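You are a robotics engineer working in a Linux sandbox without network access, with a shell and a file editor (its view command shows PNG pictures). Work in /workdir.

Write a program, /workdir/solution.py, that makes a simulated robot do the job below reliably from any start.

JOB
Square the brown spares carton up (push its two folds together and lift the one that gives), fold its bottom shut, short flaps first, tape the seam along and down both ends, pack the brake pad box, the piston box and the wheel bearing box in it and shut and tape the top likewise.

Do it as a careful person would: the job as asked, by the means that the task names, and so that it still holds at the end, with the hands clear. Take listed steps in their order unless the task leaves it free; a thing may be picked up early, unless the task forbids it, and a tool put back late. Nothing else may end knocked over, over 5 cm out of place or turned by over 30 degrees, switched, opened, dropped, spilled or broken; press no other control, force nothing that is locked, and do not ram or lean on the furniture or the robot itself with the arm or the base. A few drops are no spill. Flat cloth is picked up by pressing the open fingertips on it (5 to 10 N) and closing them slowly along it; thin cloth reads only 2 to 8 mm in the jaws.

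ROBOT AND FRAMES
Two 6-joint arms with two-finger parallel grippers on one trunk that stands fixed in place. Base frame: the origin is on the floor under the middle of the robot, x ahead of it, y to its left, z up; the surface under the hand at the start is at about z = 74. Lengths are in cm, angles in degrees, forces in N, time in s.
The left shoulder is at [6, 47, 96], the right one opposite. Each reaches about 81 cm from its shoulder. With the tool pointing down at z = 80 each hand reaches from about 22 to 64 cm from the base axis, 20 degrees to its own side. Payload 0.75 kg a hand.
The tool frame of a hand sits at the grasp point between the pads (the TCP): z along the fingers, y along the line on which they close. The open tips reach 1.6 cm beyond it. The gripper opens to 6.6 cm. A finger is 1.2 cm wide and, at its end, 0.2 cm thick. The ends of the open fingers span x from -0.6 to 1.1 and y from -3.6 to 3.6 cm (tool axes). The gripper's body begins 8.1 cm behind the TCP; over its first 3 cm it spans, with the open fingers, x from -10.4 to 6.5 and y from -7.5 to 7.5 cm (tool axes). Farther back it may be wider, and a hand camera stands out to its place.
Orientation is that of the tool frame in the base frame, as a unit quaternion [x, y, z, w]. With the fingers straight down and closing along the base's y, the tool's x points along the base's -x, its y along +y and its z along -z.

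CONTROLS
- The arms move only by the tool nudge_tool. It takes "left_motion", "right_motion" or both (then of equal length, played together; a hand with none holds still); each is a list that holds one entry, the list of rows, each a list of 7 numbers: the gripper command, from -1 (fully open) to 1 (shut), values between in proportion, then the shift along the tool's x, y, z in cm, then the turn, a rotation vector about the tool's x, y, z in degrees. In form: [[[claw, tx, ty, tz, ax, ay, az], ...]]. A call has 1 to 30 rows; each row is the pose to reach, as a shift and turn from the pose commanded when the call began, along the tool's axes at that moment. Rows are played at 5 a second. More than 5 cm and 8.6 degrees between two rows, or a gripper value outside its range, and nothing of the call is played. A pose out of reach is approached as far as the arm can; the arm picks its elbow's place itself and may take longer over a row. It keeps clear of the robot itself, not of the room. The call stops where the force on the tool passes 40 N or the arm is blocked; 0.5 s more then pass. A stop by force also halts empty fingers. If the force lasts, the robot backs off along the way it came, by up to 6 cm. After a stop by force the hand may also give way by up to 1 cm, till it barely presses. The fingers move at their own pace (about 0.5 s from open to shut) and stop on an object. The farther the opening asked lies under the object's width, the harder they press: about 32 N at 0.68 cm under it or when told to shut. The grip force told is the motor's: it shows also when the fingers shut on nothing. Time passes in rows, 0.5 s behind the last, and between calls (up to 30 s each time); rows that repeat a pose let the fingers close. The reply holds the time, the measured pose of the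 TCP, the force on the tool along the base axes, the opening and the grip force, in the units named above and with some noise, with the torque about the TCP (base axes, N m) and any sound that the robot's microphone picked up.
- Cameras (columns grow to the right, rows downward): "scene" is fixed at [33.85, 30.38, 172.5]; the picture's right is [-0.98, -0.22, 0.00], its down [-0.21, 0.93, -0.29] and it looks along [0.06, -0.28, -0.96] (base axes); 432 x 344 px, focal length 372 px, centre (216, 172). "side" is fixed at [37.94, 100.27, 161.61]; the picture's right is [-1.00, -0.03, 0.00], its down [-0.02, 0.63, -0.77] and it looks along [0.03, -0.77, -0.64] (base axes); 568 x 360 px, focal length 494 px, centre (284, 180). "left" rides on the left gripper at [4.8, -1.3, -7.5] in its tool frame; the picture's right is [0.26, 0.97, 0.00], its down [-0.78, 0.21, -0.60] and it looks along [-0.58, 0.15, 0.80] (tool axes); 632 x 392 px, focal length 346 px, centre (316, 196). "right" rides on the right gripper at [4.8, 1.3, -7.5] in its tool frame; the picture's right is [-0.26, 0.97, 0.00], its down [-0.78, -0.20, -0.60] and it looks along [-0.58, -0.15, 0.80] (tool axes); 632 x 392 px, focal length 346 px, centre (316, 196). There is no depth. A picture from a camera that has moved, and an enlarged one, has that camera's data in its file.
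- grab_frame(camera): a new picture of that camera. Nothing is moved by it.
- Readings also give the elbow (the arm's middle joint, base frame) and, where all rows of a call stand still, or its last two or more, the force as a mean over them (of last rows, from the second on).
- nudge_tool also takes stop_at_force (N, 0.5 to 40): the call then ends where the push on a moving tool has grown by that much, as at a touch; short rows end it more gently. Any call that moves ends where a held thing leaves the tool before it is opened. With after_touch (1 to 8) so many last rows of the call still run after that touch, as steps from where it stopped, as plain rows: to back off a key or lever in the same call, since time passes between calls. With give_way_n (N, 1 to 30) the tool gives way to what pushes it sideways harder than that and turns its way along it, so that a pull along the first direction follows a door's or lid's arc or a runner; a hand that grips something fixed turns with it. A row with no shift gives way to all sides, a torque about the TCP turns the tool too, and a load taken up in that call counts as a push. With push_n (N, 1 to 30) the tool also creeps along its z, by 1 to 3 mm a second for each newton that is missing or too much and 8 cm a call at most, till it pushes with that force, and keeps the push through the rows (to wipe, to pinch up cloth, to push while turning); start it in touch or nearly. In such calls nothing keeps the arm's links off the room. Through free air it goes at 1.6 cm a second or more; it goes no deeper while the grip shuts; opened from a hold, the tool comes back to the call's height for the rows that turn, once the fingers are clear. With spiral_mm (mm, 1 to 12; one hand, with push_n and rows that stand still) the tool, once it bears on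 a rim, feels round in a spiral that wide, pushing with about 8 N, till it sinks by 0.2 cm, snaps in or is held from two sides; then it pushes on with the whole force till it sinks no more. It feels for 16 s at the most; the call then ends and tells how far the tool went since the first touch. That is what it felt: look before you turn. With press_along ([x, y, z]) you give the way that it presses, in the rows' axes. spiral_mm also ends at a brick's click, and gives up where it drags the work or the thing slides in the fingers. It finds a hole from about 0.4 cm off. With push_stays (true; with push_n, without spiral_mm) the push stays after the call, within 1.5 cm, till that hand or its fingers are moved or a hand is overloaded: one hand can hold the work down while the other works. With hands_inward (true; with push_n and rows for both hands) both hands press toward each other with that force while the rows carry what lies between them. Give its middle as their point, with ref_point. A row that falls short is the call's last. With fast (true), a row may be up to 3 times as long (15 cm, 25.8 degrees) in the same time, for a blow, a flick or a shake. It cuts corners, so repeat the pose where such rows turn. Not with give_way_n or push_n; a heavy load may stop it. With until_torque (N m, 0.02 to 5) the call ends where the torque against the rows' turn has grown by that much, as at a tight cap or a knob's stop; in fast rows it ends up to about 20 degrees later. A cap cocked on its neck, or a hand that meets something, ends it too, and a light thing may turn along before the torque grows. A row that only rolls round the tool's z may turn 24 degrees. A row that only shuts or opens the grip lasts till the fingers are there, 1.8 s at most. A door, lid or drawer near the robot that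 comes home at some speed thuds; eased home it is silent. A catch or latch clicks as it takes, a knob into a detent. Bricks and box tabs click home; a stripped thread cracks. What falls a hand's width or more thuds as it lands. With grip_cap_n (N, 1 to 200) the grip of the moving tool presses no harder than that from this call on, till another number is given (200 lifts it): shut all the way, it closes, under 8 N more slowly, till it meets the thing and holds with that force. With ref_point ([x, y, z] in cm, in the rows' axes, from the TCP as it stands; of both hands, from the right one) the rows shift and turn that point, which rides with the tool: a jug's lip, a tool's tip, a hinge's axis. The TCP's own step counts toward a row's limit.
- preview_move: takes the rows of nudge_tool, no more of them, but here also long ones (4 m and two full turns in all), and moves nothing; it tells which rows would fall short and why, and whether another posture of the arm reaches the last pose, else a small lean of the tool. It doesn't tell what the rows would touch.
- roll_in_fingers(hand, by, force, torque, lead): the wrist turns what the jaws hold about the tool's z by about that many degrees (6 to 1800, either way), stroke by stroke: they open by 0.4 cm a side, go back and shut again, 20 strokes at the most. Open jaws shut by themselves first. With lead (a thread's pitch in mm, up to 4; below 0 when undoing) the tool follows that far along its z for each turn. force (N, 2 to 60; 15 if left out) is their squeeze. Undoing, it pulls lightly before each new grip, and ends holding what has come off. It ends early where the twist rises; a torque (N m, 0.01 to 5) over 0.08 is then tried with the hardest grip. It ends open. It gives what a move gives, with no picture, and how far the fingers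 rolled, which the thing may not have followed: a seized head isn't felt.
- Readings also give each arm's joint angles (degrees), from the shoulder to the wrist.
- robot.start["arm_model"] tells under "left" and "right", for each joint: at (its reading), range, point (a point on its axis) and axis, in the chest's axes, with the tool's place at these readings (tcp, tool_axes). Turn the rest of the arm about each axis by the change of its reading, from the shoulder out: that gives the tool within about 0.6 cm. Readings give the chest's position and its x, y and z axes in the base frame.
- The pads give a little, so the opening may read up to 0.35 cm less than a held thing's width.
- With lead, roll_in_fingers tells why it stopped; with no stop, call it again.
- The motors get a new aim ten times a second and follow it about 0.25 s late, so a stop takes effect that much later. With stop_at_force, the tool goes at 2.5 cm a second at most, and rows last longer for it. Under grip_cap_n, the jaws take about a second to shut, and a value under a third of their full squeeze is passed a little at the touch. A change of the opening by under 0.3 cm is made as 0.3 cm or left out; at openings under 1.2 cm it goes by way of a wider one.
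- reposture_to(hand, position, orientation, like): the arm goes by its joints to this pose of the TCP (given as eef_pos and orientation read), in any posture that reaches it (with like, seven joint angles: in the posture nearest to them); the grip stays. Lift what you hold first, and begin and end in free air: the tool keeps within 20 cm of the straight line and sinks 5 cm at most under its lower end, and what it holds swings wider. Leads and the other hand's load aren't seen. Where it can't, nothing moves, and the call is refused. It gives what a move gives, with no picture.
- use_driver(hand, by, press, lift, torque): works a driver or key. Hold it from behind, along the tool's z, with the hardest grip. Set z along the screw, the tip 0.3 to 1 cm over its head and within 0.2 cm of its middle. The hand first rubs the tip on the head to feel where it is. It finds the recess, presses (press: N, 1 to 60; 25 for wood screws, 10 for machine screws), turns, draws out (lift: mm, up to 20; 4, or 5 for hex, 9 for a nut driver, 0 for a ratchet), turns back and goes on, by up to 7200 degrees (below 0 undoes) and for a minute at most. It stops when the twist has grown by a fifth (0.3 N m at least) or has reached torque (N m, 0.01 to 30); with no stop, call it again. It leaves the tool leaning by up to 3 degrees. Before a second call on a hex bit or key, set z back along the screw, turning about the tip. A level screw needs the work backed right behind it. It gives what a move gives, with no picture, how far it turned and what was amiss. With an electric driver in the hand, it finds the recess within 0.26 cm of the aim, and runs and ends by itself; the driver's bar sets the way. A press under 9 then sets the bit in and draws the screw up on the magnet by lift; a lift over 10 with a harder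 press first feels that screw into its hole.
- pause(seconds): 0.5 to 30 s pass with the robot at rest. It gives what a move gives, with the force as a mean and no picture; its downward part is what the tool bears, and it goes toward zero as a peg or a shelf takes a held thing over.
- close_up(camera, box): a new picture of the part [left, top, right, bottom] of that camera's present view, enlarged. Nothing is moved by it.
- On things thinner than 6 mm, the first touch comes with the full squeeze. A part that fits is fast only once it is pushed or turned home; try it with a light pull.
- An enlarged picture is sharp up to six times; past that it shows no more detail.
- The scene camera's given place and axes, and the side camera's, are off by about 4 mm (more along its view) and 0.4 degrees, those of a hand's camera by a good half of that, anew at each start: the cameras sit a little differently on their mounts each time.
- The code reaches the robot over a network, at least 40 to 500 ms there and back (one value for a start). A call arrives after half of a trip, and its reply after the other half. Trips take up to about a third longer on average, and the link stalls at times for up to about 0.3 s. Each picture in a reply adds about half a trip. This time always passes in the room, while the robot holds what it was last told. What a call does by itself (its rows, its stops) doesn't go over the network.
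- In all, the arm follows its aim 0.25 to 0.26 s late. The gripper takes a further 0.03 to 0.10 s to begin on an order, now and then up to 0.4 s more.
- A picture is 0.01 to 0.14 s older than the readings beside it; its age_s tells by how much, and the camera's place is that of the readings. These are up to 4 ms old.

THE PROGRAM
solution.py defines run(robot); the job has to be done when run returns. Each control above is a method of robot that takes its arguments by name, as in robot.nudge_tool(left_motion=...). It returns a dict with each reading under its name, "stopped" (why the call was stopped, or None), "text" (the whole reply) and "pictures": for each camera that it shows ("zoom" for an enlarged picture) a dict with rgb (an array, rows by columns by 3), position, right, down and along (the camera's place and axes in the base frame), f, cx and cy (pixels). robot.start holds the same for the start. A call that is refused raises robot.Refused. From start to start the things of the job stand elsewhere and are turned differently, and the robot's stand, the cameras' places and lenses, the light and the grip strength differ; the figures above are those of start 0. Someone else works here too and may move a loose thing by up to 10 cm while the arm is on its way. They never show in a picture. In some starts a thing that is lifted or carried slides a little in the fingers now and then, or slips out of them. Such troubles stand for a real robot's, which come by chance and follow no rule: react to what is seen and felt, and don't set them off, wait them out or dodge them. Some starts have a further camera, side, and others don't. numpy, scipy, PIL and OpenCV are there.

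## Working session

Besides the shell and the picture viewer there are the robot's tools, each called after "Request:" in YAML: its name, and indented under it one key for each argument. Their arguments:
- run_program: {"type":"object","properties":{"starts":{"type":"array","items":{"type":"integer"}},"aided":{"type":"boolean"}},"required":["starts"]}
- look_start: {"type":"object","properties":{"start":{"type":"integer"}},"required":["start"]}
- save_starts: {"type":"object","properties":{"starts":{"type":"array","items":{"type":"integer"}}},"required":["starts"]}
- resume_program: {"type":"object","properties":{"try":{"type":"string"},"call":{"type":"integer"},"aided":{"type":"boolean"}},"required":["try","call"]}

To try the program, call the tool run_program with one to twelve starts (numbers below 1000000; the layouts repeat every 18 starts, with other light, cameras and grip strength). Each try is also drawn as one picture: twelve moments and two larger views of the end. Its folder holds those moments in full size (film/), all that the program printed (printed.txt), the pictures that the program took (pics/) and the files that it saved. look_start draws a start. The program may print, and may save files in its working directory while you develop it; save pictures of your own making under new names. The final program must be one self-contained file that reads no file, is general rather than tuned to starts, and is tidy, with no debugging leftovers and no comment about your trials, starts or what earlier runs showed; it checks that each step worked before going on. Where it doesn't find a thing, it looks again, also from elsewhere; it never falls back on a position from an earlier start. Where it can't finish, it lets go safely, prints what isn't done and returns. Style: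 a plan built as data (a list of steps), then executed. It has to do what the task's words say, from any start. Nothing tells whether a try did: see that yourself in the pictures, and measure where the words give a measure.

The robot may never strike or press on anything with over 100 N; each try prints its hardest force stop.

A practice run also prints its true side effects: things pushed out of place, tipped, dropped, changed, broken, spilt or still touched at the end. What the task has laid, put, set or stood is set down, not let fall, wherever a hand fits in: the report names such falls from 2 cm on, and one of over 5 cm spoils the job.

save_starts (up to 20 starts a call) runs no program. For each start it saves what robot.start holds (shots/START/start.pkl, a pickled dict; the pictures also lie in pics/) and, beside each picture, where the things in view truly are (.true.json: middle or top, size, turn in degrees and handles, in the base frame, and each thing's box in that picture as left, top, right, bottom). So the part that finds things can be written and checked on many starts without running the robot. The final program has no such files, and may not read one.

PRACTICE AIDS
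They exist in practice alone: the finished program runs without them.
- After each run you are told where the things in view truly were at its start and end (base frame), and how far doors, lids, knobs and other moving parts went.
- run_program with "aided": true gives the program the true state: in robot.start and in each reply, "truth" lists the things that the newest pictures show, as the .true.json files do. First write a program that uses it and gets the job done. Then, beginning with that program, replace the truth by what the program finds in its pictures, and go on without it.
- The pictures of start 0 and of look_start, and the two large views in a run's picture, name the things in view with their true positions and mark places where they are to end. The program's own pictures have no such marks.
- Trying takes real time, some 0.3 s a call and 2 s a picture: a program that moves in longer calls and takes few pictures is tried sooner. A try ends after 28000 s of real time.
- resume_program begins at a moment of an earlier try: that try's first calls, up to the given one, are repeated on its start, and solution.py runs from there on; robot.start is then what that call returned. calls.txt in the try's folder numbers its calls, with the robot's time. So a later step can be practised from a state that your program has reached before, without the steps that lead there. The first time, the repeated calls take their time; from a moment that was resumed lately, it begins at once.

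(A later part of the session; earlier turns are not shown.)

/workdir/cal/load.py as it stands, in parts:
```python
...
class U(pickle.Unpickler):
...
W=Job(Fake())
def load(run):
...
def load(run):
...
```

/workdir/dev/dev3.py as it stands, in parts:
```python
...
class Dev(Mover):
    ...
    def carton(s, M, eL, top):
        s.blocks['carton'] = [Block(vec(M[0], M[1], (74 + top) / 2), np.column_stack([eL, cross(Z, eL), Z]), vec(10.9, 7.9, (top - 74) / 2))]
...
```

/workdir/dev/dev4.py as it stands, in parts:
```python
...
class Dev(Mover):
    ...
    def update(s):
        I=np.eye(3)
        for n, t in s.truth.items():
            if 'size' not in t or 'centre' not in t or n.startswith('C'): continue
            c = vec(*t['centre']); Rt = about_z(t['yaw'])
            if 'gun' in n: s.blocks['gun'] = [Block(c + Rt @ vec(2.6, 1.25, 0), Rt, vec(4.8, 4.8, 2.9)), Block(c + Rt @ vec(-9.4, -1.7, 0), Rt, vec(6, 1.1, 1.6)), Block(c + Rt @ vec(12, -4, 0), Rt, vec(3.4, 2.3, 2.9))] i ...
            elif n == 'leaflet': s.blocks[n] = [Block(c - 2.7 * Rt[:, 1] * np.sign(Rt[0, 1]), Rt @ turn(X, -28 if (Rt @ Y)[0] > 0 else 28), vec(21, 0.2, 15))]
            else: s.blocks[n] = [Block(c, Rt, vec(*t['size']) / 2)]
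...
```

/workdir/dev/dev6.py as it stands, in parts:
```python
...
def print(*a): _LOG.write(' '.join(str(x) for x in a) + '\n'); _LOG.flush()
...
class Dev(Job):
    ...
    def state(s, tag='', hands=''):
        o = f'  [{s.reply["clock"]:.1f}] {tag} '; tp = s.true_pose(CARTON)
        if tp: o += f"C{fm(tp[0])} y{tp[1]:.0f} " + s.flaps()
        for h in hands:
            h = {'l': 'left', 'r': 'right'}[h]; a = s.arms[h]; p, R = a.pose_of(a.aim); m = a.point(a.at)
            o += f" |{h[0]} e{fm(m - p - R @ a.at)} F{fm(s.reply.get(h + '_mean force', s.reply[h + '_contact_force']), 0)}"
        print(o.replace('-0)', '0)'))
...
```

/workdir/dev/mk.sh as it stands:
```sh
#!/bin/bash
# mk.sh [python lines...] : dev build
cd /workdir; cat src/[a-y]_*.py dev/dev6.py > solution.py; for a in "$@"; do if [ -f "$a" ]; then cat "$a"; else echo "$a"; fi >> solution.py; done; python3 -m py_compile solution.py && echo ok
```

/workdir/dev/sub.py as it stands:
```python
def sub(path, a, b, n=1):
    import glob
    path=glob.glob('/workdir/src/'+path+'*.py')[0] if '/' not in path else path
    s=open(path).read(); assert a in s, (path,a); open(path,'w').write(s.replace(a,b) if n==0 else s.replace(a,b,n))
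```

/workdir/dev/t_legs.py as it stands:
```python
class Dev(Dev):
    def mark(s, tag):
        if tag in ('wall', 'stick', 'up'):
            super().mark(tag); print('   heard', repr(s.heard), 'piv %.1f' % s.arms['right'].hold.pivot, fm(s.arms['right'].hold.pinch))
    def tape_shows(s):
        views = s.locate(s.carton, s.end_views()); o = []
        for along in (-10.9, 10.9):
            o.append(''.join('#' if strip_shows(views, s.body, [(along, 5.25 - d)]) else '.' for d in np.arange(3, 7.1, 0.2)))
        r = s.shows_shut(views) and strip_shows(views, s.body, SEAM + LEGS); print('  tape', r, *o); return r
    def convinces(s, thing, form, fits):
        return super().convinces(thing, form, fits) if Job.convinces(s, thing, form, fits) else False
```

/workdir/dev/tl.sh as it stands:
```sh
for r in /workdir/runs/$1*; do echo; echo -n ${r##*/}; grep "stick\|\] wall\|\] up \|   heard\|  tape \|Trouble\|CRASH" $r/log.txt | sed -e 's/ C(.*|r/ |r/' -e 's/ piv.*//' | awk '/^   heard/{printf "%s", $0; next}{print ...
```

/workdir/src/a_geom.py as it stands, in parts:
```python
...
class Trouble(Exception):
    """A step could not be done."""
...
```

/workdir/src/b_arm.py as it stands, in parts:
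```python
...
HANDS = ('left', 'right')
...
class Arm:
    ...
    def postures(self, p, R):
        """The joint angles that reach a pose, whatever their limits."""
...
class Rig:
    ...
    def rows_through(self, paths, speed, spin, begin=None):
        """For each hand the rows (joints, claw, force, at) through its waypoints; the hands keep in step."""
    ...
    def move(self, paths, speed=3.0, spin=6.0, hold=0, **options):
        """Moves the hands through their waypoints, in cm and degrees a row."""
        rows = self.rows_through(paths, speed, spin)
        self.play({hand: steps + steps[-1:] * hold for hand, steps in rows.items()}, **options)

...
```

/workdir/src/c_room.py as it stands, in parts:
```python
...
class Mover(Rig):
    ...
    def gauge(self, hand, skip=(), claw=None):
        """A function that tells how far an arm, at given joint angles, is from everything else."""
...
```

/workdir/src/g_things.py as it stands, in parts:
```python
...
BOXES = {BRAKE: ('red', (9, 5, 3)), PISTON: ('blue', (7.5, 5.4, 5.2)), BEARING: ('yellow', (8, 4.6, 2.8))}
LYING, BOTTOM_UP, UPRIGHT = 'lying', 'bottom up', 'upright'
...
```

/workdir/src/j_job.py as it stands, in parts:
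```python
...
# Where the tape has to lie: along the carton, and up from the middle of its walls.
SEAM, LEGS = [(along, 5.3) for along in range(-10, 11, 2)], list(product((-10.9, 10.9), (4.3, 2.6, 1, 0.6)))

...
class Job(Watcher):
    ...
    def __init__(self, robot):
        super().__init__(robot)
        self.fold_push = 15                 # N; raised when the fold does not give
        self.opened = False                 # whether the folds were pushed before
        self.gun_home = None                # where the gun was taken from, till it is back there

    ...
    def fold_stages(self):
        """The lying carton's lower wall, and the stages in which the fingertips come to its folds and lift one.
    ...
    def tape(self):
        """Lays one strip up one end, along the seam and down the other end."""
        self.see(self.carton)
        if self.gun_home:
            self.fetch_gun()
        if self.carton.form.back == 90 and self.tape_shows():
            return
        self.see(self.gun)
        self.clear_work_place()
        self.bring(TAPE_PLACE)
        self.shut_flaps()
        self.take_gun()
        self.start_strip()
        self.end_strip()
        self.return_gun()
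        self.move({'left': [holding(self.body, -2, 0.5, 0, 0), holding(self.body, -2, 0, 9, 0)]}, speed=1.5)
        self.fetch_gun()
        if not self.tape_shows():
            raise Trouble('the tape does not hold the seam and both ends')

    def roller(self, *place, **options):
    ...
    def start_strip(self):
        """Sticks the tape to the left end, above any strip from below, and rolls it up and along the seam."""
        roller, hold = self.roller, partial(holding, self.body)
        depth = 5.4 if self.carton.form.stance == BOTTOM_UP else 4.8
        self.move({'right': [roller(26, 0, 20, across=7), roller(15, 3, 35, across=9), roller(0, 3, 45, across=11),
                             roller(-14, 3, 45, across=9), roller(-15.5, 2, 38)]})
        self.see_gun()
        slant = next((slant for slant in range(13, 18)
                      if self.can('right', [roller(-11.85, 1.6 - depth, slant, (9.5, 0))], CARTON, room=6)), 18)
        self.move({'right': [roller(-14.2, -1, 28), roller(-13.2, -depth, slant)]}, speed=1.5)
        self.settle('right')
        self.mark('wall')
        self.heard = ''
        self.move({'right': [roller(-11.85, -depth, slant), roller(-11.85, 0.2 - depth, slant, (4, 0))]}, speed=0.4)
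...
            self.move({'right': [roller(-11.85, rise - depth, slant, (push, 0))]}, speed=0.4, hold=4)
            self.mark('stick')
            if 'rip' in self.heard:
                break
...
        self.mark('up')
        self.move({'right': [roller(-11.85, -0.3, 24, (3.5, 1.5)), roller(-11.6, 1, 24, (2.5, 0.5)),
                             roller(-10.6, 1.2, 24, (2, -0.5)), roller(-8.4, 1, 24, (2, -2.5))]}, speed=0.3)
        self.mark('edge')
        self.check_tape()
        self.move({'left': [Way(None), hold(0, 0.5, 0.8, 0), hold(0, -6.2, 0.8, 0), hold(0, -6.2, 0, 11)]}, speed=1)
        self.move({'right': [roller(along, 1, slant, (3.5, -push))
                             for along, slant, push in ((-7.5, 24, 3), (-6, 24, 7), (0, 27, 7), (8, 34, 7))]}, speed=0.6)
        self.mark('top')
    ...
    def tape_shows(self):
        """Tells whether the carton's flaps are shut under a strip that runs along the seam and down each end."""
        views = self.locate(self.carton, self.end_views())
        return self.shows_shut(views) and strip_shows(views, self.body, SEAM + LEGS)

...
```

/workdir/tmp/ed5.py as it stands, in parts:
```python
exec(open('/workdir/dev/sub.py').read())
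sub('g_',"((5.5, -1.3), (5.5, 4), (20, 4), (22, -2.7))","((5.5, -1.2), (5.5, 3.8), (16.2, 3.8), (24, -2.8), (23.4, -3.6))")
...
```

```bash
cd /workdir; bash dev/tl.sh 150 | grep -v "\] wall" | sed -e 's/|r e.*heard/heard/' | cut -c1-110
```

```text
150_start104
  [685.8] stick roller(-12.1 -0.2 -5.6) slant 14 heard ''
  [687.7] stick roller(-12.1 -0.3 -5.3) slant 14 heard 'rip'
  [692.3] up roller(-12.1 0.1 -1.6) slant 23 heard 'riprip, rip'
  tape True ##############....... ###############......
  [1289.8] stick roller(-11.8 -0.6 -4.7) slant 12 heard 'rip'
  [1294.6] up roller(-12.0 -0.1 -1.5) slant 22 heard 'riprip, rip'
  tape True ##################### #####################

150_start107
Trouble at "square the carton up": the fold has not given
  [795.8] stick roller(-11.9 0.4 -5.0) slant 13 heard 'rip'
  [801.0] up roller(-12.0 1.0 -1.0) slant 23 heard 'riprip, rip'
  tape True ################..... #################....
Trouble at "pack the brake pad box": the fingers have not closed on the brake pad box
  [1482.8] stick roller(-12.0 0.0 -3.9) slant 14 heard 'rip'
  [1487.7] up roller(-12.0 0.5 -0.4) slant 24 heard 'riprip'
  tape False #######..############ #####################
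Trouble at "tape its top": the tape does not hold the seam and both ends
  tape False #######..############ #####################
  [1710.2] stick roller(-12.0 0.2 -4.2) slant 14 heard 'rip'
  [1715.1] up roller(-12.1 0.7 -0.9) slant 23 heard 'riprip'
  tape False ########.############ #####################
Trouble at "tape its top": the tape does not hold the seam and both ends
  tape False #######..############ #####################
  [1938.7] stick roller(-12.0 -0.0 -4.5) slant 14 heard 'rip'
  [1943.6] up roller(-12.0 0.4 -1.2) slant 23 heard 'riprip, rip'
  tape True ##################### #####################

150_start112
  [598.9] stick roller(-11.9 -0.4 -5.6) slant 13 heard ''
  [601.0] stick roller(-11.9 -0.6 -5.2) slant 13 heard 'rip'
  [606.1] up roller(-11.9 0.1 -1.6) slant 22 heard 'riprip, rip'
  tape True ###############...... ###############......
  [1155.9] stick roller(-11.8 -0.5 -5.1) slant 13 heard 'rip'
  [1160.8] up roller(-12.0 0.2 -1.8) slant 23 heard 'riprip, rip'
  tape True ##################### #####################

150_start118
  [771.5] stick roller(-11.9 0.3 -5.7) slant 13 heard ''
  [774.4] stick roller(-11.9 0.5 -5.4) slant 13 heard 'rip'
  [780.0] up roller(-12.1 0.7 -1.8) slant 23 heard 'riprip, rip'
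  tape True ################..... ################.....
  [1470.6] stick roller(-11.8 -0.1 -4.7) slant 14 heard 'rip'
  [1476.3] up roller(-12.0 -0.0 -1.5) slant 23 heard 'riprip, rip'
  tape True ##################### #####################
```

```bash
cd /workdir && for k in 107 112; do echo $k; grep "\] wall\|\] stick\|hold tape" runs/150_start$k/log.txt | sed -e 's/ C(.*|r/ |r/' | cut -c1-130; done; sed -n 90,135p dev/dev6.py
```

```text
107
  [768] v74 hold tape g (-0.3 -0.1 1.1 -2.4 -0.3) mis 0.069 w 2.16 err(-0.7 0.4 0.7) piv 96.1 true 92.4
  [771] v75 hold tape g (0.1 0.3 -5.8 -1.1 -0.1) mis 0.030 w 2.18 err(-0.1 0.4 0.7) piv 105.2 true 106.4
  [773] v76 hold tape g (0.2 -0.1 1.2 -0.8 -0.1) mis 0.006 w 2.18 err(-0.3 0.4 0.7) piv 112.2 true 111.8
  [783] v77 hold tape g (0.0 0.1 -0.0 0.4 -0.1) mis 0.013 w 2.16 err(0.1 0.1 0.7) piv 112.1 true 111.7
  [788.9] wall roller(-13.2 0.5 -5.0) slant 13 |r e(0.1 -0.1 -0.1) F(-5 -8 -10)
  [795.8] stick roller(-11.9 0.4 -5.0) slant 13 |r e(-0.2 0.5 -0.3) F(0 6 -5)
  [860] v78 hold tape g (-0.1 -0.4 10.6 -0.5 -0.1) mis 0.007 w 2.18 err(-0.5 0.4 0.8) piv 122.7 true 121.7
  [1458] v135 hold tape g (-0.6 0.5 -3.8 -2.5 -0.2) mis 0.068 w 2.16 err(-0.5 0.4 0.9) piv 91.2 true 89.0
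  [1462] v136 hold tape g (0.6 -0.0 1.8 -0.8 -0.1) mis 0.005 w 2.16 err(-0.4 0.4 0.8) piv 111.0 true 110.7
  [1471] v137 hold tape g (-0.1 0.1 0.5 0.1 -0.1) mis 0.016 w 2.16 err(-0.0 0.1 0.8) piv 111.4 true 110.7
  [1476.0] wall roller(-13.1 0.1 -3.9) slant 14 |r e(-0.1 0.0 0.1) F(-3 -6 -6)
  [1482.8] stick roller(-12.0 0.0 -3.9) slant 14 |r e(-0.2 0.5 -0.1) F(-3 2 -7)
  [1545] v138 hold tape g (-0.1 -0.2 9.3 -0.5 -0.1) mis 0.005 w 2.18 err(-0.4 0.4 0.7) piv 120.8 true 119.2
  [1684] v156 hold tape g (-0.5 0.2 -0.9 -2.7 -0.3) mis 0.081 w 2.16 err(-0.6 0.4 0.8) piv 94.1 true 91.0
  [1688] v157 hold tape g (0.5 0.0 -1.6 -1.1 -0.1) mis 0.011 w 2.18 err(-0.4 0.4 0.7) piv 109.4 true 108.0
  [1698] v158 hold tape g (0.0 0.2 -0.7 0.1 -0.0) mis 0.013 w 2.16 err(-0.0 0.1 0.7) piv 108.7 true 107.9
  [1703.3] wall roller(-13.2 0.0 -4.2) slant 13 |r e(-0.0 -0.1 -0.1) F(0 0 -3)
  [1710.2] stick roller(-12.0 0.2 -4.2) slant 14 |r e(-0.2 0.4 -0.2) F(-3 2 -8)
  [1770] v159 hold tape g (-0.3 -0.4 11.0 -1.1 -0.2) mis 0.006 w 2.16 err(-0.5 0.4 0.9) piv 119.7 true 117.7
  [1913] v177 hold tape g (-0.5 0.1 -0.6 -2.7 -0.3) mis 0.078 w 2.16 err(-0.6 0.4 0.9) piv 94.4 true 91.6
  [1916] v178 hold tape g (0.6 0.1 -2.4 -1.1 -0.1) mis 0.024 w 2.18 err(-0.5 0.4 0.6) piv 108.6 true 106.9
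  [1926] v179 hold tape g (-0.1 0.1 -1.1 0.0 -0.1) mis 0.023 w 2.16 err(0.0 0.1 0.7) piv 107.5 true 106.7
  [1932.2] wall roller(-13.5 0.2 -4.0) slant 14 |r e(0.1 0.1 0.2) F(6 8 -2)
  [1938.7] stick roller(-12.0 -0.0 -4.5) slant 14 |r e(-0.1 0.3 -0.5) F(-1 5 -6)
  [2002] v180 hold tape g (-0.2 -0.4 12.4 -1.4 -0.1) mis 0.006 w 2.16 err(-0.6 0.3 0.8) piv 119.8 true 117.7
112
  [572] v62 hold tape g (0.5 -0.1 -1.2 -1.8 -0.0) mis 0.080 w 2.18 err(0.4 -0.5 -0.7) piv 93.8 true 92.1
  [576] v63 hold tape g (-0.1 -0.1 4.9 0.2 0.0) mis 0.026 w 2.18 err(0.3 -0.5 -0.5) piv 115.9 true 118.0
  [586] v64 hold tape g (0.2 0.1 0.0 1.1 0.1) mis 0.018 w 2.18 err(-0.2 -0.3 -0.4) piv 115.9 true 118.5
  [592.2] wall roller(-13.2 -0.1 -5.7) slant 13 |r e(0.1 -0.0 -0.0) F(7 10 -1)
  [598.9] stick roller(-11.9 -0.4 -5.6) slant 13 |r e(-0.1 0.4 -0.2) F(-3 1 -9)
  [601.0] stick roller(-11.9 -0.6 -5.2) slant 13 |r e(-0.2 0.5 -0.2) F(-2 2 -10)
  [666] v65 hold tape g (-0.2 0.0 4.9 1.3 0.1) mis 0.001 w 2.18 err(0.3 -0.7 -0.7) piv 120.9 true 122.9
  [1127] v111 hold tape g (0.4 -0.3 -1.6 -3.1 -0.2) mis 0.079 w 2.18 err(-0.0 -0.5 -0.6) piv 93.4 true 87.4
  [1130] v112 hold tape g (0.1 0.4 -3.3 0.8 0.1) mis 0.015 w 2.18 err(0.3 -0.6 -0.9) piv 107.7 true 108.0
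  [1132] v113 hold tape g (-0.1 -0.1 -0.9 0.7 0.1) mis 0.014 w 2.18 err(0.3 -0.6 -0.7) piv 110.1 true 111.9
  [1143] v114 hold tape g (0.2 0.1 0.2 1.1 0.1) mis 0.009 w 2.18 err(-0.2 -0.3 -0.5) piv 110.3 true 111.9
  [1149.3] wall roller(-13.1 0.1 -4.9) slant 13 |r e(-0.1 -0.0 0.1) F(6 9 -2)
  [1155.9] stick roller(-11.8 -0.5 -5.1) slant 13 |r e(-0.3 0.5 -0.3) F(-2 3 -8)
  [1218] v115 hold tape g (-0.2 -0.2 6.5 0.8 0.1) mis 0.002 w 2.18 err(0.1 -0.6 -0.7) piv 116.8 true 117.1
        if not any(a.hold or a.force.any() for a in s.arms.values()): s.save()
        return v
    def rule_out(s, views, **angles):
        c = s.carton; sc = s.scores(c, views)
        a, b = (merit(sc, [cover(v, c.spot.holds(c.shape_of(f))) for v in views]) for f in (c.form, c.form._replace(**angles)))
        print('  rule out', angles, round(a - b)); return super().rule_out(views, **angles)
    def shut_flaps(s): super().shut_flaps(); s.pic('scene'); s.state('shut', 'l')
    def tape_shows(s):
        r = super().tape_shows(); print('  tape', r); return r
    def state(s, tag='', hands=''):
        o = f'  [{s.reply["clock"]:.1f}] {tag} '; tp = s.true_pose(CARTON)
        if tp: o += f"C{fm(tp[0])} y{tp[1]:.0f} " + s.flaps()
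        for h in hands:
            h = {'l': 'left', 'r': 'right'}[h]; a = s.arms[h]; p, R = a.pose_of(a.aim); m = a.point(a.at)
            o += f" |{h[0]} e{fm(m - p - R @ a.at)} F{fm(s.reply.get(h + '_mean force', s.reply[h + '_contact_force']), 0)}"
        print(o.replace('-0)', '0)'))
    def mark(s, tag):
        a = s.arms['right']; r = a.point(a.at); o = ''
        if MARKS:
            s.n = getattr(s, 'n', 0) + 1; s.zoom('scene', r if a.hold else s.carton.spot.at(up=6), 16 if a.hold else 20, f'm{s.n:02d}{tag}')
            if GUN in s.truth and a.hold:
                t = s.truth[GUN]; H = vec(*t['handles'][0]); d = unit(t['centre'] - H); w = unit(cross(d, a.pose[1][:, 1])); u = turn(w, -10.25) @ d
                c, y = s.true_pose(CARTON); b = spot_at(*c[:2], -90 + wrap(y + 90, 180), c[2] + 5.25)
                o = 'roller' + fm((H + 23.75 * u - 3.55 * cross(w, u) - b.middle) @ b.axes) + ' slant %.0f' % math.degrees(math.atan2(-u @ b.along, -u[2]))
        s.state(tag + ' ' + o, 'lr')
def main(b):
    while b.stepno < min(len(PLAN), UNTIL):
        step = PLAN[b.stepno]; b.save(); print(f"== {b.stepno} [{b.reply['clock']:.1f}] {step.words}")
        if not carry_out(b, step): print('GAVE UP'); b.recover(); break
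        b.stepno += 1
    b.save(); _print('reached step', b.stepno, 'of', len(PLAN))
def run(robot):
    import types; m = types.ModuleType(__name__); m.__dict__.update(globals()); sys.modules[__name__] = m
    b = Dev(robot); t = time.time()
    try: main(b)
    except Trouble as e: print('TROUBLE', e, traceback.format_exc()[-500:])
    except Exception as e: print('CRASH', traceback.format_exc()[-1500:])
    print('real', round(time.time() - t), 'clock', b.reply['clock']); b.dump()
```

```bash
cd /workdir && python3 - <<'E'
exec(open('/workdir/dev/sub.py').read())
sub('j_','''        """Sticks the tape to the left end, above any strip from below, and rolls it up and along the seam."""
        roller, hold = self.roller, partial(holding, self.body)
        depth = 5.4 if self.carton.form.stance == BOTTOM_UP else 4.8
''','''        """Sticks the tape to the left end and rolls it up and along the seam. The next strip begins a little
        short of where this one took, so that the two do not overlap at the middle of the wall."""
        roller, hold, depth = self.roller, partial(holding, self.body), self.leg
''')
sub('j_','''            if 'rip' in self.heard:
                break
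        self.move({'right': [roller(-11.85, -3, 18''','''            if 'rip' in self.heard:
                self.leg = max(4.6, depth - rise + 0.25)
                break
        self.move({'right': [roller(-11.85, -3, 18''')
sub('j_','''        if not self.tape_shows():
            raise Trouble('the tape does not hold''','''        if not self.tape_shows():
            self.leg = min(5.8, self.leg + 0.5)
            raise Trouble('the tape does not hold''')
sub('j_','''        self.gun_home = None                # where''','''        self.leg = 5.4                      # how far down the end the roller goes to begin a strip
        self.gun_home = None                # where''')
sub('j_','(4.3, 2.6, 1, 0.6)))','(4.3, 2.8, 1.3)))')
E
grep -n "def start_strip" -A32 src/j_job.py; bash dev/mk.sh dev/t_legs.py
```

```text
416:    def start_strip(self):
417-        """Sticks the tape to the left end and rolls it up and along the seam. The next strip begins a little
418-        short of where this one took, so that the two do not overlap at the middle of the wall."""
419-        roller, hold, depth = self.roller, partial(holding, self.body), self.leg
420-        self.move({'right': [roller(26, 0, 20, across=7), roller(15, 3, 35, across=9), roller(0, 3, 45, across=11),
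421-                             roller(-14, 3, 45, across=9), roller(-15.5, 2, 38)]})
422-        self.see_gun()
423-        slant = next((slant for slant in range(13, 18)
424-                      if self.can('right', [roller(-11.85, 1.6 - depth, slant, (9.5, 0))], CARTON, room=6)), 18)
425-        self.move({'right': [roller(-14.2, -1, 28), roller(-13.2, -depth, slant)]}, speed=1.5)
426-        self.settle('right')
427-        self.mark('wall')
428-        self.heard = ''
429-        self.move({'right': [roller(-11.85, -depth, slant), roller(-11.85, 0.2 - depth, slant, (4, 0))]}, speed=0.4)
430-        for rise, push in ((0.4, 7.5), (0.8, 8.5), (1.2, 9.5), (1.6, 9.5)):
431-            self.move({'right': [roller(-11.85, rise - depth, slant, (push, 0))]}, speed=0.4, hold=4)
432-            self.mark('stick')
433-            if 'rip' in self.heard:
434-                self.leg = max(4.6, depth - rise + 0.25)
435-                break
436-        self.move({'right': [roller(-11.85, -3, 18, (6.5, 1.5)), roller(-11.85, -1.6, 22, (5.5, 1.5))]}, speed=0.4)
437-        self.mark('up')
438-        self.move({'right': [roller(-11.85, -0.3, 24, (3.5, 1.5)), roller(-11.6, 1, 24, (2.5, 0.5)),
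439-                             roller(-10.6, 1.2, 24, (2, -0.5)), roller(-8.4, 1, 24, (2, -2.5))]}, speed=0.3)
440-        self.mark('edge')
441-        self.check_tape()
442-        self.move({'left': [Way(None), hold(0, 0.5, 0.8, 0), hold(0, -6.2, 0.8, 0), hold(0, -6.2, 0, 11)]}, speed=1)
443-        self.move({'right': [roller(along, 1, slant, (3.5, -push))
444-                             for along, slant, push in ((-7.5, 24, 3), (-6, 24, 7), (0, 27, 7), (8, 34, 7))]}, speed=0.6)
445-        self.mark('top')
446-        self.check_tape()
447-
448-    def check_tape(self):
ok
```

Request:
run_program:
  starts: [107,117]
  aided: true

```text
start 107: the program ran to its end; ended at 455 s after 258 calls; force stops 0; side effects: none; picture: runs/151_start107/film.png
truly, at the start (base frame, cm): brown spares carton middle [46.5, -11.1, 74.2], turned -84.0 degrees; brake pad box middle [30.4, 4.0, 75.5], turned 178.0 degrees; brown spares carton inside top [42.0, -11.5, 81.8], turned -84.0 degrees; piston box middle [33.1, 23.8, 76.6], turned -157.0 degrees; wheel bearing box middle [46.4, 8.3, 75.4], turned 114.0 degrees; brown spares carton back bottom flap middle [39.1, -26.9, 75.1], turned to 0.0 degrees (shut 90.0, open 0.0); brown spares carton right bottom flap middle [39.7, -29.8, 74.4], turned to -0.0 degrees (shut 90.0, open 0.0); brown spares carton back wall middle [47.9, -26.0, 75.1], turned to 178.0 degrees (shut 90.0, open 0.0); brown spares carton right wall middle [48.2, -29.0, 74.4], turned to 2.0 degrees (shut 90.0, open 0.0); brown spares carton front bottom flap middle [37.6, -11.9, 74.2], turned to 0.0 degrees (shut 90.0, open 0.0); brown spares carton left bottom flap middle [37.7, -8.9, 74.8], turned to 0.0 degrees (shut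 90.0, open 0.0); brown spares carton back top flap middle [56.7, -25.2, 75.1], turned to 0.0 degrees (shut 90.0, open 0.0); brown spares carton left wall middle [46.2, -8.1, 74.8], turned to 2.0 degrees (shut 90.0, open 0.0); brown spares carton right top flap middle [56.6, -28.2, 74.4], turned to -0.0 degrees (shut 90.0, open 0.0); brown spares carton front top flap middle [55.3, -10.2, 74.2], turned to 0.0 degrees (shut 90.0, open 0.0); brown spares carton left top flap middle [54.6, -7.3, 74.8], turned to 0.0 degrees (shut 90.0, open 0.0)
truly, at the end (base frame, cm): brown spares carton middle [40.5, -2.1, 74.2], turned -90.0 degrees; brake pad box middle [34.2, 32.0, 75.5], turned -120.0 degrees; brown spares carton inside top [36.0, -2.1, 81.8], turned -90.0 degrees; piston box middle [30.3, 17.7, 76.6], turned 180.0 degrees; wheel bearing box middle [52.4, 17.4, 75.4], turned 120.0 degrees; brown spares carton back bottom flap middle [31.6, -17.1, 75.1], turned to 0.0 degrees (shut 90.0, open 0.0); brown spares carton back wall middle [40.5, -17.1, 75.1], turned to 178.0 degrees (shut 90.0, open 0.0); brown spares carton right bottom flap middle [32.0, -20.1, 74.4], turned to -0.0 degrees (shut 90.0, open 0.0); brown spares carton right wall middle [40.5, -20.1, 74.4], turned to 2.0 degrees (shut 90.0, open 0.0); brown spares carton back top flap middle [49.4, -17.1, 75.1], turned to 0.0 degrees (shut 90.0, open 0.0); brown spares carton right top flap middle [49.0, -20.1, 74.4], turned to -0.0 degrees (shut 90.0, open 0.0); brown spares carton front bottom flap middle [31.6, -2.1, 74.2], turned to 0.0 degrees (shut 90.0, open 0.0); brown spares carton left bottom flap middle [32.0, 0.9, 74.8], turned to 0.0 degrees (shut 90.0, open 0.0); brown spares carton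 left wall middle [40.5, 0.9, 74.8], turned to 2.0 degrees (shut 90.0, open 0.0); brown spares carton front top flap middle [49.4, -2.1, 74.2], turned to 0.0 degrees (shut 90.0, open 0.0); brown spares carton left top flap middle [49.0, 0.9, 74.8], turned to 0.0 degrees (shut 90.0, open 0.0)
truly, parts that move: brown spares carton back bottom flap turns from 90 (shut) to 0 (open) degrees: 0 at the start, 0 to 0 on the way, 0 at the end; brown spares carton right bottom flap turns from 90 (shut) to 0 (open) degrees: -0 at the start, -0 to -0 on the way, -0 at the end; brown spares carton back wall turns from 90 (shut) to 0 (open) degrees: 178 at the start, 178 to 178 on the way, 178 at the end; brown spares carton right wall turns from 90 (shut) to 0 (open) degrees: 2 at the start, 2 to 2 on the way, 2 at the end; brown spares carton front bottom flap turns from 90 (shut) to 0 (open) degrees: 0 at the start, 0 to 0 on the way, 0 at the end; brown spares carton left bottom flap turns from 90 (shut) to 0 (open) degrees: 0 at the start, 0 to 0 on the way, 0 at the end; brown spares carton back top flap turns from 90 (shut) to 0 (open) degrees: 0 at the start, 0 to 0 on the way, 0 at the end; brown spares carton left wall turns from 90 (shut) to 0 (open) degrees: 2 at the start, 2 to 2 on the way, 2 at the end
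reached step 2 of 13

start 117: the program ran to its end; ended at 1560 s after 598 calls; force stops 0; side effects: none; picture: runs/151_start117/film.png
truly, at the start (base frame, cm): brown spares carton middle [40.0, -13.2, 74.2], turned -70.0 degrees; brake pad box middle [30.5, 5.8, 75.5], turned 48.0 degrees; brown spares carton inside top [35.8, -14.8, 81.8], turned -70.0 degrees; piston box middle [57.3, -0.1, 76.6], turned 83.0 degrees; wheel bearing box middle [43.9, 7.1, 75.4], turned -151.0 degrees; brown spares carton back wall middle [45.2, -27.3, 75.1], turned to 178.0 degrees (shut 90.0, open 0.0); brown spares carton back bottom flap middle [36.8, -30.4, 75.1], turned to 0.0 degrees (shut 90.0, open 0.0); brown spares carton right bottom flap middle [38.2, -33.1, 74.4], turned to -0.0 degrees (shut 90.0, open 0.0); brown spares carton right wall middle [46.2, -30.2, 74.4], turned to 2.0 degrees (shut 90.0, open 0.0); brown spares carton left wall middle [38.9, -10.4, 74.8], turned to 2.0 degrees (shut 90.0, open 0.0); brown spares carton left top flap middle [46.9, -7.5, 74.8], turned to 0.0 degrees (shut 90.0, open 0.0); brown spares carton back top flap middle [53.5, -24.2, 75.1], turned to 0.0 degrees (shut 90.0, open 0.0); brown spares carton left bottom flap middle [30.9, -13.4, 74.8], turned to 0.0 degrees (shut 90.0, open 0.0); brown spares carton right top flap middle [54.2, -27.2, 74.4], turned to -0.0 degrees (shut 90.0, open 0.0); brown spares carton front bottom flap middle [31.6, -16.3, 74.2], turned to 0.0 degrees (shut 90.0, open 0.0); brown spares carton front top flap middle [48.3, -10.2, 74.2], turned to 0.0 degrees (shut 90.0, open 0.0)
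truly, at the end (base frame, cm): brown spares carton middle [47.3, -17.0, 79.2], turned -100.0 degrees; brake pad box middle [41.9, -12.1, 76.2], turned 27.0 degrees; brown spares carton inside top [39.7, -15.7, 74.8], turned -100.0 degrees; piston box middle [40.8, -20.9, 77.3], turned -53.0 degrees; wheel bearing box middle [42.0, -12.2, 79.1], turned -153.0 degrees; brown spares carton right top flap middle [38.5, -22.5, 83.9], turned to 90.0 degrees (shut 90.0, open 0.0); brown spares carton back top flap middle [35.9, -15.1, 84.3], turned to 90.2 degrees (shut 90.0, open 0.0); brown spares carton right wall middle [37.9, -26.2, 79.2], turned to 89.9 degrees (shut 90.0, open 0.0); brown spares carton front top flap middle [43.5, -16.4, 84.3], turned to 90.3 degrees (shut 90.0, open 0.0); brown spares carton back wall middle [32.2, -14.4, 79.2], turned to 90.1 degrees (shut 90.0, open 0.0); brown spares carton left top flap middle [40.9, -9.0, 83.9], turned to 90.0 degrees (shut 90.0, open 0.0); brown spares carton back bottom flap middle [35.9, -15.1, 74.2], turned to 90.0 degrees (shut 90.0, open 0.0); brown spares carton front bottom flap middle [43.5, -16.4, 74.2], turned to 90.0 degrees (shut 90.0, open 0.0); brown spares carton left wall middle [41.6, -5.2, 79.2], turned to 89.9 degrees (shut 90.0, open 0.0); brown spares carton left bottom flap middle [40.9, -9.0, 74.5], turned to 89.7 degrees (shut 90.0, open 0.0); red tape gun middle [44.0, -63.5, 76.9], turned -1.0 degrees
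truly, parts that move: brown spares carton back wall turns from 90 (shut) to 0 (open) degrees: 178 at the start, 45.1 to 178 on the way, 90.1 at the end; brown spares carton back bottom flap turns from 90 (shut) to 0 (open) degrees: 0 at the start, 0 to 90.4 on the way, 90 at the end; brown spares carton right bottom flap turns from 90 (shut) to 0 (open) degrees: -0 at the start, -0 to 114.9 on the way, 89.7 at the end; brown spares carton right wall turns from 90 (shut) to 0 (open) degrees: 2 at the start, 2 to 134.9 on the way, 89.9 at the end; brown spares carton left wall turns from 90 (shut) to 0 (open) degrees: 2 at the start, 2 to 134.9 on the way, 89.9 at the end; brown spares carton left top flap turns from 90 (shut) to 0 (open) degrees: 0 at the start, 0 to 115.1 on the way, 90 at the end; brown spares carton back top flap turns from 90 (shut) to 0 (open) degrees: 0 at the start, -1.1 to 90.3 on the way, 90.2 at the end; brown spares carton left bottom flap turns from 90 (shut) to 0 (open) degrees: 0 at the start, 0 to 114.4 on the way, 89.7 at the end
reached step 13 of 13
```

```bash
cd /workdir; grep -v "confirm \(brake\|piston\|wheel\)" runs/151_start107/log.txt | cut -c1-170 | sed -e 's/ b(0 0 0 0) t(0 0 0 0)//' | head -90
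```

```text
== 0 [0.0] calibrate the arms
== 1 [83.0] find the things
  [115] v19 ok carton (2 0 0 0) (47.1 -18.2 -84.2) err(-0.05 0.34 -0.16) mis 0.002 firm 2349 next (7 0 0 0) -1378 W(2)
  [115] v19 ok tape g  (35.1 -54.8 -0.1) err(0.14 0.36 -0.14) mis 0.017 firm 579
  [115] v19 ok brake   (30.1 4.2 -1.3) err(-0.28 0.24 0.73) mis 0.000 firm 239
  [115] v19 ok piston  (32.8 24.3 22.8) err(-0.33 0.52 -0.15) mis 0.000 firm 100
  [115] v19 ok wheel   (46.3 8.7 114.0) err(-0.10 0.44 -0.04) mis 0.000 firm 219
== 2 [115.0] square the carton up
  [133] v21 hold piston (0.1 -0.1 0.1 -0.6 0.1) mis 0.000 w 5.27 err(0.3 0.2 -0.2)
  [145] v22 ok piston  (30.1 18.0 0.3) err(-0.23 0.32 0.27) mis 0.000 firm 130
  [162] v24 hold wheel  (0.2 -0.0 0.0 -0.4 0.0) mis 0.000 w 4.58 err(0.8 0.1 -0.2)
  [172] v25 ok wheel   (52.1 17.9 -59.7) err(-0.29 0.54 0.35) mis 0.000 firm 125
  [192] v27 hold brake  (-0.0 -0.2 -0.5 0.8 0.1) mis 0.000 w 4.89 err(0.0 0.4 -0.2)
  [206] v28 ok brake   (33.8 32.4 59.9) err(-0.42 0.41 -0.09) mis 0.000 firm 130
  [209] v29 confirm carton 0/87631 err(-0.05 0.34 -0.16)
  [232] v31 ok carton (2 0 0 0) (40.4 -9.3 -89.7) err(-0.09 0.30 0.34) mis 0.000 firm 1512 next (7 0 0 0) -1512 W(2)
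Trouble at "square the carton up": the left arm has no room at [40. 11. 78.]
  [240] v33 ok carton (2 0 0 0) (40.4 -9.3 -89.7) err(-0.07 0.31 0.30) mis 0.000 firm 1821 next (7 0 0 0) -1948 W(2)
  [250] v34 ok brake   (33.8 32.4 60.4) err(-0.40 0.42 0.42) mis 0.000 firm 102
  [253] v35 ok piston  (30.1 18.0 0.0) err(-0.21 0.30 0.04) mis 0.000 firm 110
  [256] v36 ok wheel   (52.1 18.0 -60.2) err(-0.32 0.58 -0.20) mis 0.000 firm 126
Trouble at "square the carton up": the left arm has no room at [40. 11. 78.]
  [272] v38 ok carton (2 0 0 0) (40.4 -9.3 -89.7) err(-0.12 0.33 0.31) mis 0.000 firm 1951 next (7 0 0 0) -1924 W(2)
  [282] v39 ok brake   (33.8 32.4 59.4) err(-0.42 0.37 -0.57) mis 0.000 firm 118
  [285] v40 ok piston  (30.1 18.0 -1.1) err(-0.21 0.32 -1.12) mis 0.000 firm 37
  [289] v41 ok wheel   (52.1 18.0 -60.0) err(-0.30 0.57 0.01) mis 0.000 firm 130
Trouble at "square the carton up": the left arm has no room at [40. 11. 78.]
  [305] v43 ok carton (2 0 0 0) (40.4 -9.3 -89.7) err(-0.09 0.31 0.34) mis 0.000 firm 1851 next (7 0 0 0) -1978 W(2)
  [315] v44 ok brake   (33.8 32.4 59.5) err(-0.40 0.39 -0.50) mis 0.000 firm 129
  [318] v45 ok piston  (30.1 17.9 0.9) err(-0.19 0.24 0.86) mis 0.000 firm 122
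  [321] v46 ok wheel   (52.2 18.0 -59.8) err(-0.24 0.57 0.18) mis 0.000 firm 131
Trouble at "square the carton up": the left arm has no room at [40. 11. 78.]
  [337] v48 ok carton (2 0 0 0) (40.4 -9.2 -89.6) err(-0.07 0.40 0.41) mis 0.000 firm 1736 next (7 0 0 0) -1869 W(2)
  [347] v49 ok brake   (33.8 32.4 60.2) err(-0.39 0.41 0.24) mis 0.000 firm 115
  [350] v50 ok piston  (30.1 18.0 0.3) err(-0.15 0.30 0.27) mis 0.000 firm 120
  [354] v51 ok wheel   (52.1 18.0 -60.1) err(-0.28 0.57 -0.12) mis 0.000 firm 118
Trouble at "square the carton up": the left arm has no room at [40. 11. 78.]
  [370] v53 ok carton (2 0 0 0) (40.4 -9.3 -89.7) err(-0.10 0.35 0.32) mis 0.000 firm 1966 next (7 0 0 0) -1948 W(2)
  [380] v54 ok brake   (33.8 32.4 60.4) err(-0.39 0.39 0.38) mis 0.000 firm 111
  [383] v55 ok piston  (30.1 18.0 1.1) err(-0.20 0.29 1.08) mis 0.000 firm 106
  [386] v56 ok wheel   (52.1 17.9 -59.9) err(-0.29 0.55 0.13) mis 0.000 firm 133
Trouble at "square the carton up": the left arm has no room at [40. 11. 78.]
  [402] v58 ok carton (2 0 0 0) (40.4 -9.3 -89.7) err(-0.10 0.29 0.27) mis 0.001 firm 1800 next (7 0 0 0) -1967 W(2)
  [412] v59 ok brake   (33.8 32.4 59.5) err(-0.45 0.42 -0.50) mis 0.000 firm 100
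  [415] v60 ok piston  (30.1 18.1 0.0) err(-0.21 0.35 0.03) mis 0.000 firm 105
  [418] v61 ok wheel   (52.1 17.9 -60.1) err(-0.30 0.55 -0.09) mis 0.000 firm 122
Trouble at "square the carton up": the left arm has no room at [40. 11. 78.]
  [434] v63 ok carton (2 0 0 0) (40.4 -9.2 -89.7) err(-0.09 0.37 0.33) mis 0.000 firm 1810 next (7 0 0 0) -1930 W(2)
  [445] v64 ok brake   (33.7 32.4 59.1) err(-0.45 0.39 -0.88) mis 0.000 firm 116
  [447] v65 ok piston  (30.1 18.0 1.0) err(-0.21 0.32 0.98) mis 0.000 firm 105
  [451] v66 ok wheel   (52.1 18.0 -60.0) err(-0.32 0.58 -0.00) mis 0.000 firm 133
Trouble at "square the carton up": the left arm has no room at [40. 11. 78.]
GAVE UP
real 313 clock 455.2
```

```bash
cd /workdir && bash dev/tl.sh 151_start117 | grep -v "\] wall" | sed -e 's/|r e.*heard/heard/' | cut -c1-110; echo; grep "push\|give\|mid \|risen" runs/150_start107/log.txt | cut -c1-170 | sed -e 's/ b(.*) t([^)]*)//' | head; head -3 runs/150_start107/log.txt | cut -c1-250
```

```text
151_start117
  [769.1] stick roller(-12.0 -0.1 -5.9) slant 13 heard ''
  [771.5] stick roller(-12.0 -0.0 -5.6) slant 14 heard ''
  [773.8] stick roller(-12.1 -0.1 -5.1) slant 14 heard 'rip'
  [778.8] up roller(-12.1 0.6 -1.9) slant 23 heard 'riprip'
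  tape True ##############....... ##############.......
  [1438.5] stick roller(-11.8 0.0 -4.9) slant 13 heard 'rip'
  [1443.5] up roller(-12.1 0.4 -1.7) slant 23 heard 'riprip, rip'
  tape True ##################### #####################

Trouble at "square the carton up": the fold has not given
== 0 [0.0] calibrate the arms
== 1 [85.4] find the things
  [117] v19 ok carton (2 0 0 0) (47.1 -18.2 -83.9) err(-0.13 0.32 0.10) mis 0.005 firm 2054 next (7 0 0 0) -1269 W(2) b(0 0 0 0) t(0 0 0 0)
```

```bash
cd /workdir && cat > cal/r3.py <<'E'
exec(open('/workdir/cal/load.py').read())
import io
class Dev(Job): pass
h=pickle.load(open('/workdir/runs/151_start107/state.pkl','rb')); k=sorted(h)[-3]
W.__dict__.update(U(io.BytesIO(h[k])).load())
print(W.blocks.keys(), W.flat_place)
front,come,push,begin,rise=W.fold_stages(); st=come+begin+rise
ways=[s['left'] for s in st]; arm=W.arms['left']; f=ways[0]
for q in arm.postures(f.p-f.R@f.at,f.R):
    try: path=np.array([q]+[r[0] for r in W.rows_through({'left':ways},2,6,q)['left']])
    except NoRoom as e: print(e); continue
    print('room',min(map(arm.room,path)),'jump',np.abs(np.diff(path,axis=0)).max())
    for n in W.blocks:
        if not W.blocks[n]: continue
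        g=W.gauge('left',[m for m in W.blocks if m!=n]+list(HANDS),f.claw); c=[g(p) for p in path]; print('  ',n,'%.2f'%min(c),np.argmin(c),len(c))
for n in BOXES: print(n,W.blocks[n],W.things[n].form)
E
python3 cal/r3.py; sed -n 1,60p src/g_things.py; grep -n "def put" -A12 src/h_find.py; grep -n "def blocks_round" -A12 src/*.py
```

```text
dict_keys(['table', 'platform', 'leaflet', 'carton', 'tape gun', 'piston box', 'wheel bearing box', 'brake pad box']) Spot(middle=array([40.5, -9.5, 74. ]), along=array([ 0., -1.,  0.]))
room 25.93354411623438 jump 11.64263405051625
   table -0.09 6 18
   platform 13.36 17 18
   leaflet 20.65 17 18
   carton 0.24 6 18
   tape gun 50.89 6 18
   piston box -0.73 17 18
   wheel bearing box 2.79 17 18
   brake pad box 7.22 17 18
room 25.93354411623438 jump 11.642634050516278
   table -0.09 6 18
   platform 13.36 17 18
   leaflet 20.65 17 18
   carton 0.24 6 18
   tape gun 50.89 6 18
   piston box -0.73 17 18
   wheel bearing box 2.79 17 18
   brake pad box 7.22 17 18
brake pad box [Block(middle=array([33.75, 32.39, 75.5 ]), axes=array([[ 0.51, -0.86,  0.  ],
       [ 0.86,  0.51,  0.  ],
       [ 0.  ,  0.  ,  1.  ]]), half=array([4.5, 2.5, 1.5]))] (9, 5, 3)
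piston box [Block(middle=array([30.09, 18.02, 76.6 ]), axes=array([[ 1.  , -0.02,  0.  ],
       [ 0.02,  1.  ,  0.  ],
       [ 0.  ,  0.  ,  1.  ]]), half=array([3.75, 2.7 , 2.6 ]))] (7.5, 5.4, 5.2)
wheel bearing box [Block(middle=array([52.1 , 17.95, 75.4 ]), axes=array([[ 0.5 ,  0.87,  0.  ],
       [-0.87,  0.5 ,  0.  ],
       [ 0.  , -0.  ,  1.  ]]), half=array([4. , 2.3, 1.4]))] (8, 4.6, 2.8)

# --------------------------------------------------------------------------- the things of the job
CARTON, GUN, BRAKE, PISTON, BEARING = 'carton', 'tape gun', 'brake pad box', 'piston box', 'wheel bearing box'
BOXES = {BRAKE: ('red', (9, 5, 3)), PISTON: ('blue', (7.5, 5.4, 5.2)), BEARING: ('yellow', (8, 4.6, 2.8))}
LYING, BOTTOM_UP, UPRIGHT = 'lying', 'bottom up', 'upright'
MIDDLES = {BOTTOM_UP: 12.55, UPRIGHT: 5.35}         # height of the middle of the standing carton's walls
FLAT, SQUARE = 2, 68                                # angles between the walls: when flat, and the least that will do
CREASED, PRESSED = 28, 51                           # to where a flap springs back, from creasing and from lying flat

# The gun lies on its side plate. Its axes run from the handle to the roller, to the side of the roll, and up.
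GUN_MASS, GUN_MIDDLE, ROLLER = 0.4, vec(11, 1.5, 2.9), vec(23.75, -3.55, 2.9)
HANDLE = [CORNERS * (6.5, 1, 1.6) + (0.5, 0, 2.9), CORNERS * (0.75, 1, 0.85) + (6.25, 0, 1.15)]
PLATE = vec(*[(u, v, w) for u, v in ((5.5, -1.2), (5.5, 3.8), (16.2, 3.8), (24, -2.8), (23.4, -3.6)) for w in (0, 0.3)])
ROLL = [vec(*[(u, v, w) for u, v in outline for w in (0.5, 5.3)]) for outline in
        ([(13 + 5 * cos(a), 2.95 + 5 * sin(a)) for a in range(0, 360, 15)], [(16.6, 6.4), (23, -4.2)])]
HUB = vec(13, 2.95, 2.9)
PLATE_DOWN, PLATE_UP, ON_ROLL, ON_BACK = (0, 0), (180, -3), (-90, -21), (90, -7)    # how it may rest: its roll and pitch
PIN = vec(1.2, 0, 0.9)                              # the point of the pads about which a held thing swings
PINCH = vec(1, 0, 0.9)                              # the point of the hanging gun that lies there

# The carton's stance, the angle between its walls, and the angles by which its upper flaps are folded in.
Form = namedtuple('Form', 'stance wall shorts front back', defaults=(90, 0, 0, 0))


class Thing:
    """Something of the job, as it was last seen. Its form is what may differ about its shape, a list of convex hulls."""
    directions = range(-180, 180, 20)       # in which it is sought
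    firmness = 150                          # the least number of pixels that have to pin it down
    play = 0.08                             # the share of its pixels that may speak against its place

    def __init__(self, name, colours, form):
        self.name, self.colours, self.form, self.spot = name, colours, form, None
        self.fresh = False                  # whether it was left alone since it was seen

    @property
    def shape(self):
        return self.shape_of(self.form)

    @property
    def likely(self):
        """The forms in which it is sought."""
        return [self.form]

    def middle(self, form):
        return np.vstack(self.shape_of(form)).mean(0)

    def mask(self, view, spot, form):
        """The pixels in which its colours would show."""
        return cover(view, spot.holds(self.shape_of(form)))


class Carton(Thing):
    directions = range(-160, -10, 20)

    @staticmethod
    @lru_cache(None)
    def shape_of(form):
        slant = 7.5 * vec(cos(form.wall), sin(form.wall), 0)
        folds = [-10.5 * X - slant, 10.5 * X - slant, 10.5 * X + slant, -10.5 * X + slant]
        walls, flaps = [], []
25:    def put(self, thing, spot, form=None):
26-        thing.spot, thing.form = spot, form or thing.form
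27-        self.blocks[thing.name] = blocks_round(spot, thing.shape)
28-
29-    def scores(self, thing, views, expected=()):
30-        """How each pixel speaks for the thing. What may hide it does not speak against it, and what may
31-        share its colour speaks for it only where it is expected."""
32-        others = [hull for name in self.things if name != thing.name for hull in hulls_of(self.blocks.get(name, []), 0.3)]
33-        scores = []
34-        for view in views:
35-            depth = ((np.vstack(expected) - view.place) @ view.axes[:, 2]).mean() if expected else np.inf
36-            before = cover(view, [hull for hull in others if ((hull - view.place) @ view.axes[:, 2]).min() < depth])
37-            score = likeness(view, thing.colours)
src/g_things.py:153:def blocks_round(spot, hulls):
src/g_things.py-154-    return [Block(spot.at(*(hull.max(0) + hull.min(0)) / 2), spot.axes, np.ptp(hull, axis=0) / 2) for hull in hulls]
```

```bash
cd /workdir && cat dev/mock3.py; echo ------; cat dev/swept.py; grep -n "class NoRoom" -B4 -A8 src/a_geom.py
```

```text
import pickle,time,glob,sys,json
for f in sorted(glob.glob('/workdir/src/[a-y]_*.py')): exec(compile(open(f).read(),f.split('/')[-1],'exec'))
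np.set_printoptions(precision=1, suppress=True, linewidth=160)
def fm(v, n=0): return '(' + ' '.join(f'{x:.{n}f}' for x in np.ravel(v)) + ')'
def strip_shows(*a): return False
class Fake:
    Refused=KeyError
    def __init__(s,k): s.start=pickle.load(open(f'/workdir/shots/{k}/start.pkl','rb'))
class Mock(Job):
    rows=0; quiet=False
    def __init__(s,r): super().__init__(r); s.swept=[]
    def play(s,rows,**o):
        s.rows+=max(map(len,rows.values())); f=sys._getframe(1); n=[]
        while f: n.append(f'{f.f_code.co_name}:{f.f_lineno}') if f.f_code.co_filename.startswith('j_') and f.f_code.co_name!='both' else 0; f=f.f_back
        for h,st in rows.items():
            a=s.arms[h]; skip=('carton','table')+((GUN,) if h=='right' and 'gun' in str(n) else ())+(HANDS if len(rows)>1 else ())+(tuple(BOXES) if any(w in str(n) for w in('pick','release','grasp')) else ())
            g=s.gauge(h,skip); Q=np.array([a.aim]+[x[0] for x in st])
            c=min(g(q) for q in Q); j=np.abs(np.diff(Q,axis=0)).max(); d=max(np.linalg.norm(a.links(q)[1][3]-a.shoulder) for q in Q); rm=min(map(a.room,Q))
            if not s.quiet and (c<0.3 or j>16 or d>59.3 or rm<5): print(f'   {n[:2]} {h} clear {c:.1f} jump {j:.0f} reach {d:.1f} room {rm:.0f}',fm(Q[0]),fm(Q[-1]))
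            if sys._getframe(1).f_code.co_name!='glide' and not any(w in str(n) for w in('pack','aside','gun')): s.swept+=[np.c_[balls_of(a,x[0],x[1])] for x in st]
            a.aim,a.claw,a.force,a.at=st[-1]; a.read=a.aim-a.offset
    def snap(s,h): return True
    def match(s,thing,views): thing.fresh=True; return True
    def confirm(s,thing,*h): thing.fresh=False; s.w=2.1 if thing is s.gun else thing.form[1]
    def width(s,h): return s.w
    def see_hold(s,h):
        a=s.arms[h]
        if a.hold.thing is s.gun:
            lean=math.degrees(math.acos(-a.pose[1][2,2]))
            if a.hold.pivot<103: a.hold=a.hold.moved(0,0,lean+64-a.hold.pivot)
        return 0,0,0
    def mark(s,t): pass
    def doubted(s,t,v): return False
    def tape_shows(s):
        v=s.end_views(); s.locate(s.carton); return len(v)==2
    def check_tape(s): pass
    def rule_out(s,v,**a): return True
    def lies_in_carton(s,box): s.locate(s.carton); return box.name not in s.blocks
    def set_down(s,h,spots):
        t=s.arms[h].hold.thing; a=t.spot; super().set_down(h,spots); s.parks=getattr(s,'parks',0)+1
        if s.quiet<2: print('     park',t.name,h,fm(a.middle[:2]),'->',fm(t.spot.middle[:2]),round(heading(t.spot.along)))
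def play(b,first=2):
    for step in PLAN[first:]:
        t=time.time(); r=b.rows
        try: step.action(b)
        except Trouble as e:
            import traceback; print('TROUBLE',step.words,e,[f'{x.name}:{x.lineno}' for x in traceback.extract_tb(e.__traceback__) if x.filename.startswith('j_')]); return False
        if not b.quiet: print(f'{step.words}: rows {b.rows-r} cpu {time.time()-t:.1f}')
    return True
------
import pickle,numpy as np
S=pickle.load(open('/workdir/tmp/swept.pkl','rb')); S=S[S[:,2]-S[:,3]<81]
print('    '+''.join(f'{y:3d}' for y in range(44,-46,-2)))
for x in range(58,20,-2):
    o=''
    for y in range(44,-46,-2):
        d2=S[:,3]**2-(S[:,0]-x)**2-(S[:,1]-y)**2; k=d2>0
        o+=f'{(S[k,2]-np.sqrt(d2[k])).min()-74:3.0f}' if k.any() else '  .'
    print(f'{x:3d} '+o)
19-class Trouble(Exception):
20-    """A step could not be done."""
21-
22-
23:class NoRoom(Trouble):
24-    """A planned move is out of reach or blocked; nothing has moved."""
25-
26-
27-class FellShort(Trouble):
28-    """An arm could not follow a move all the way."""
29-
30-
31-def vec(*values):
```

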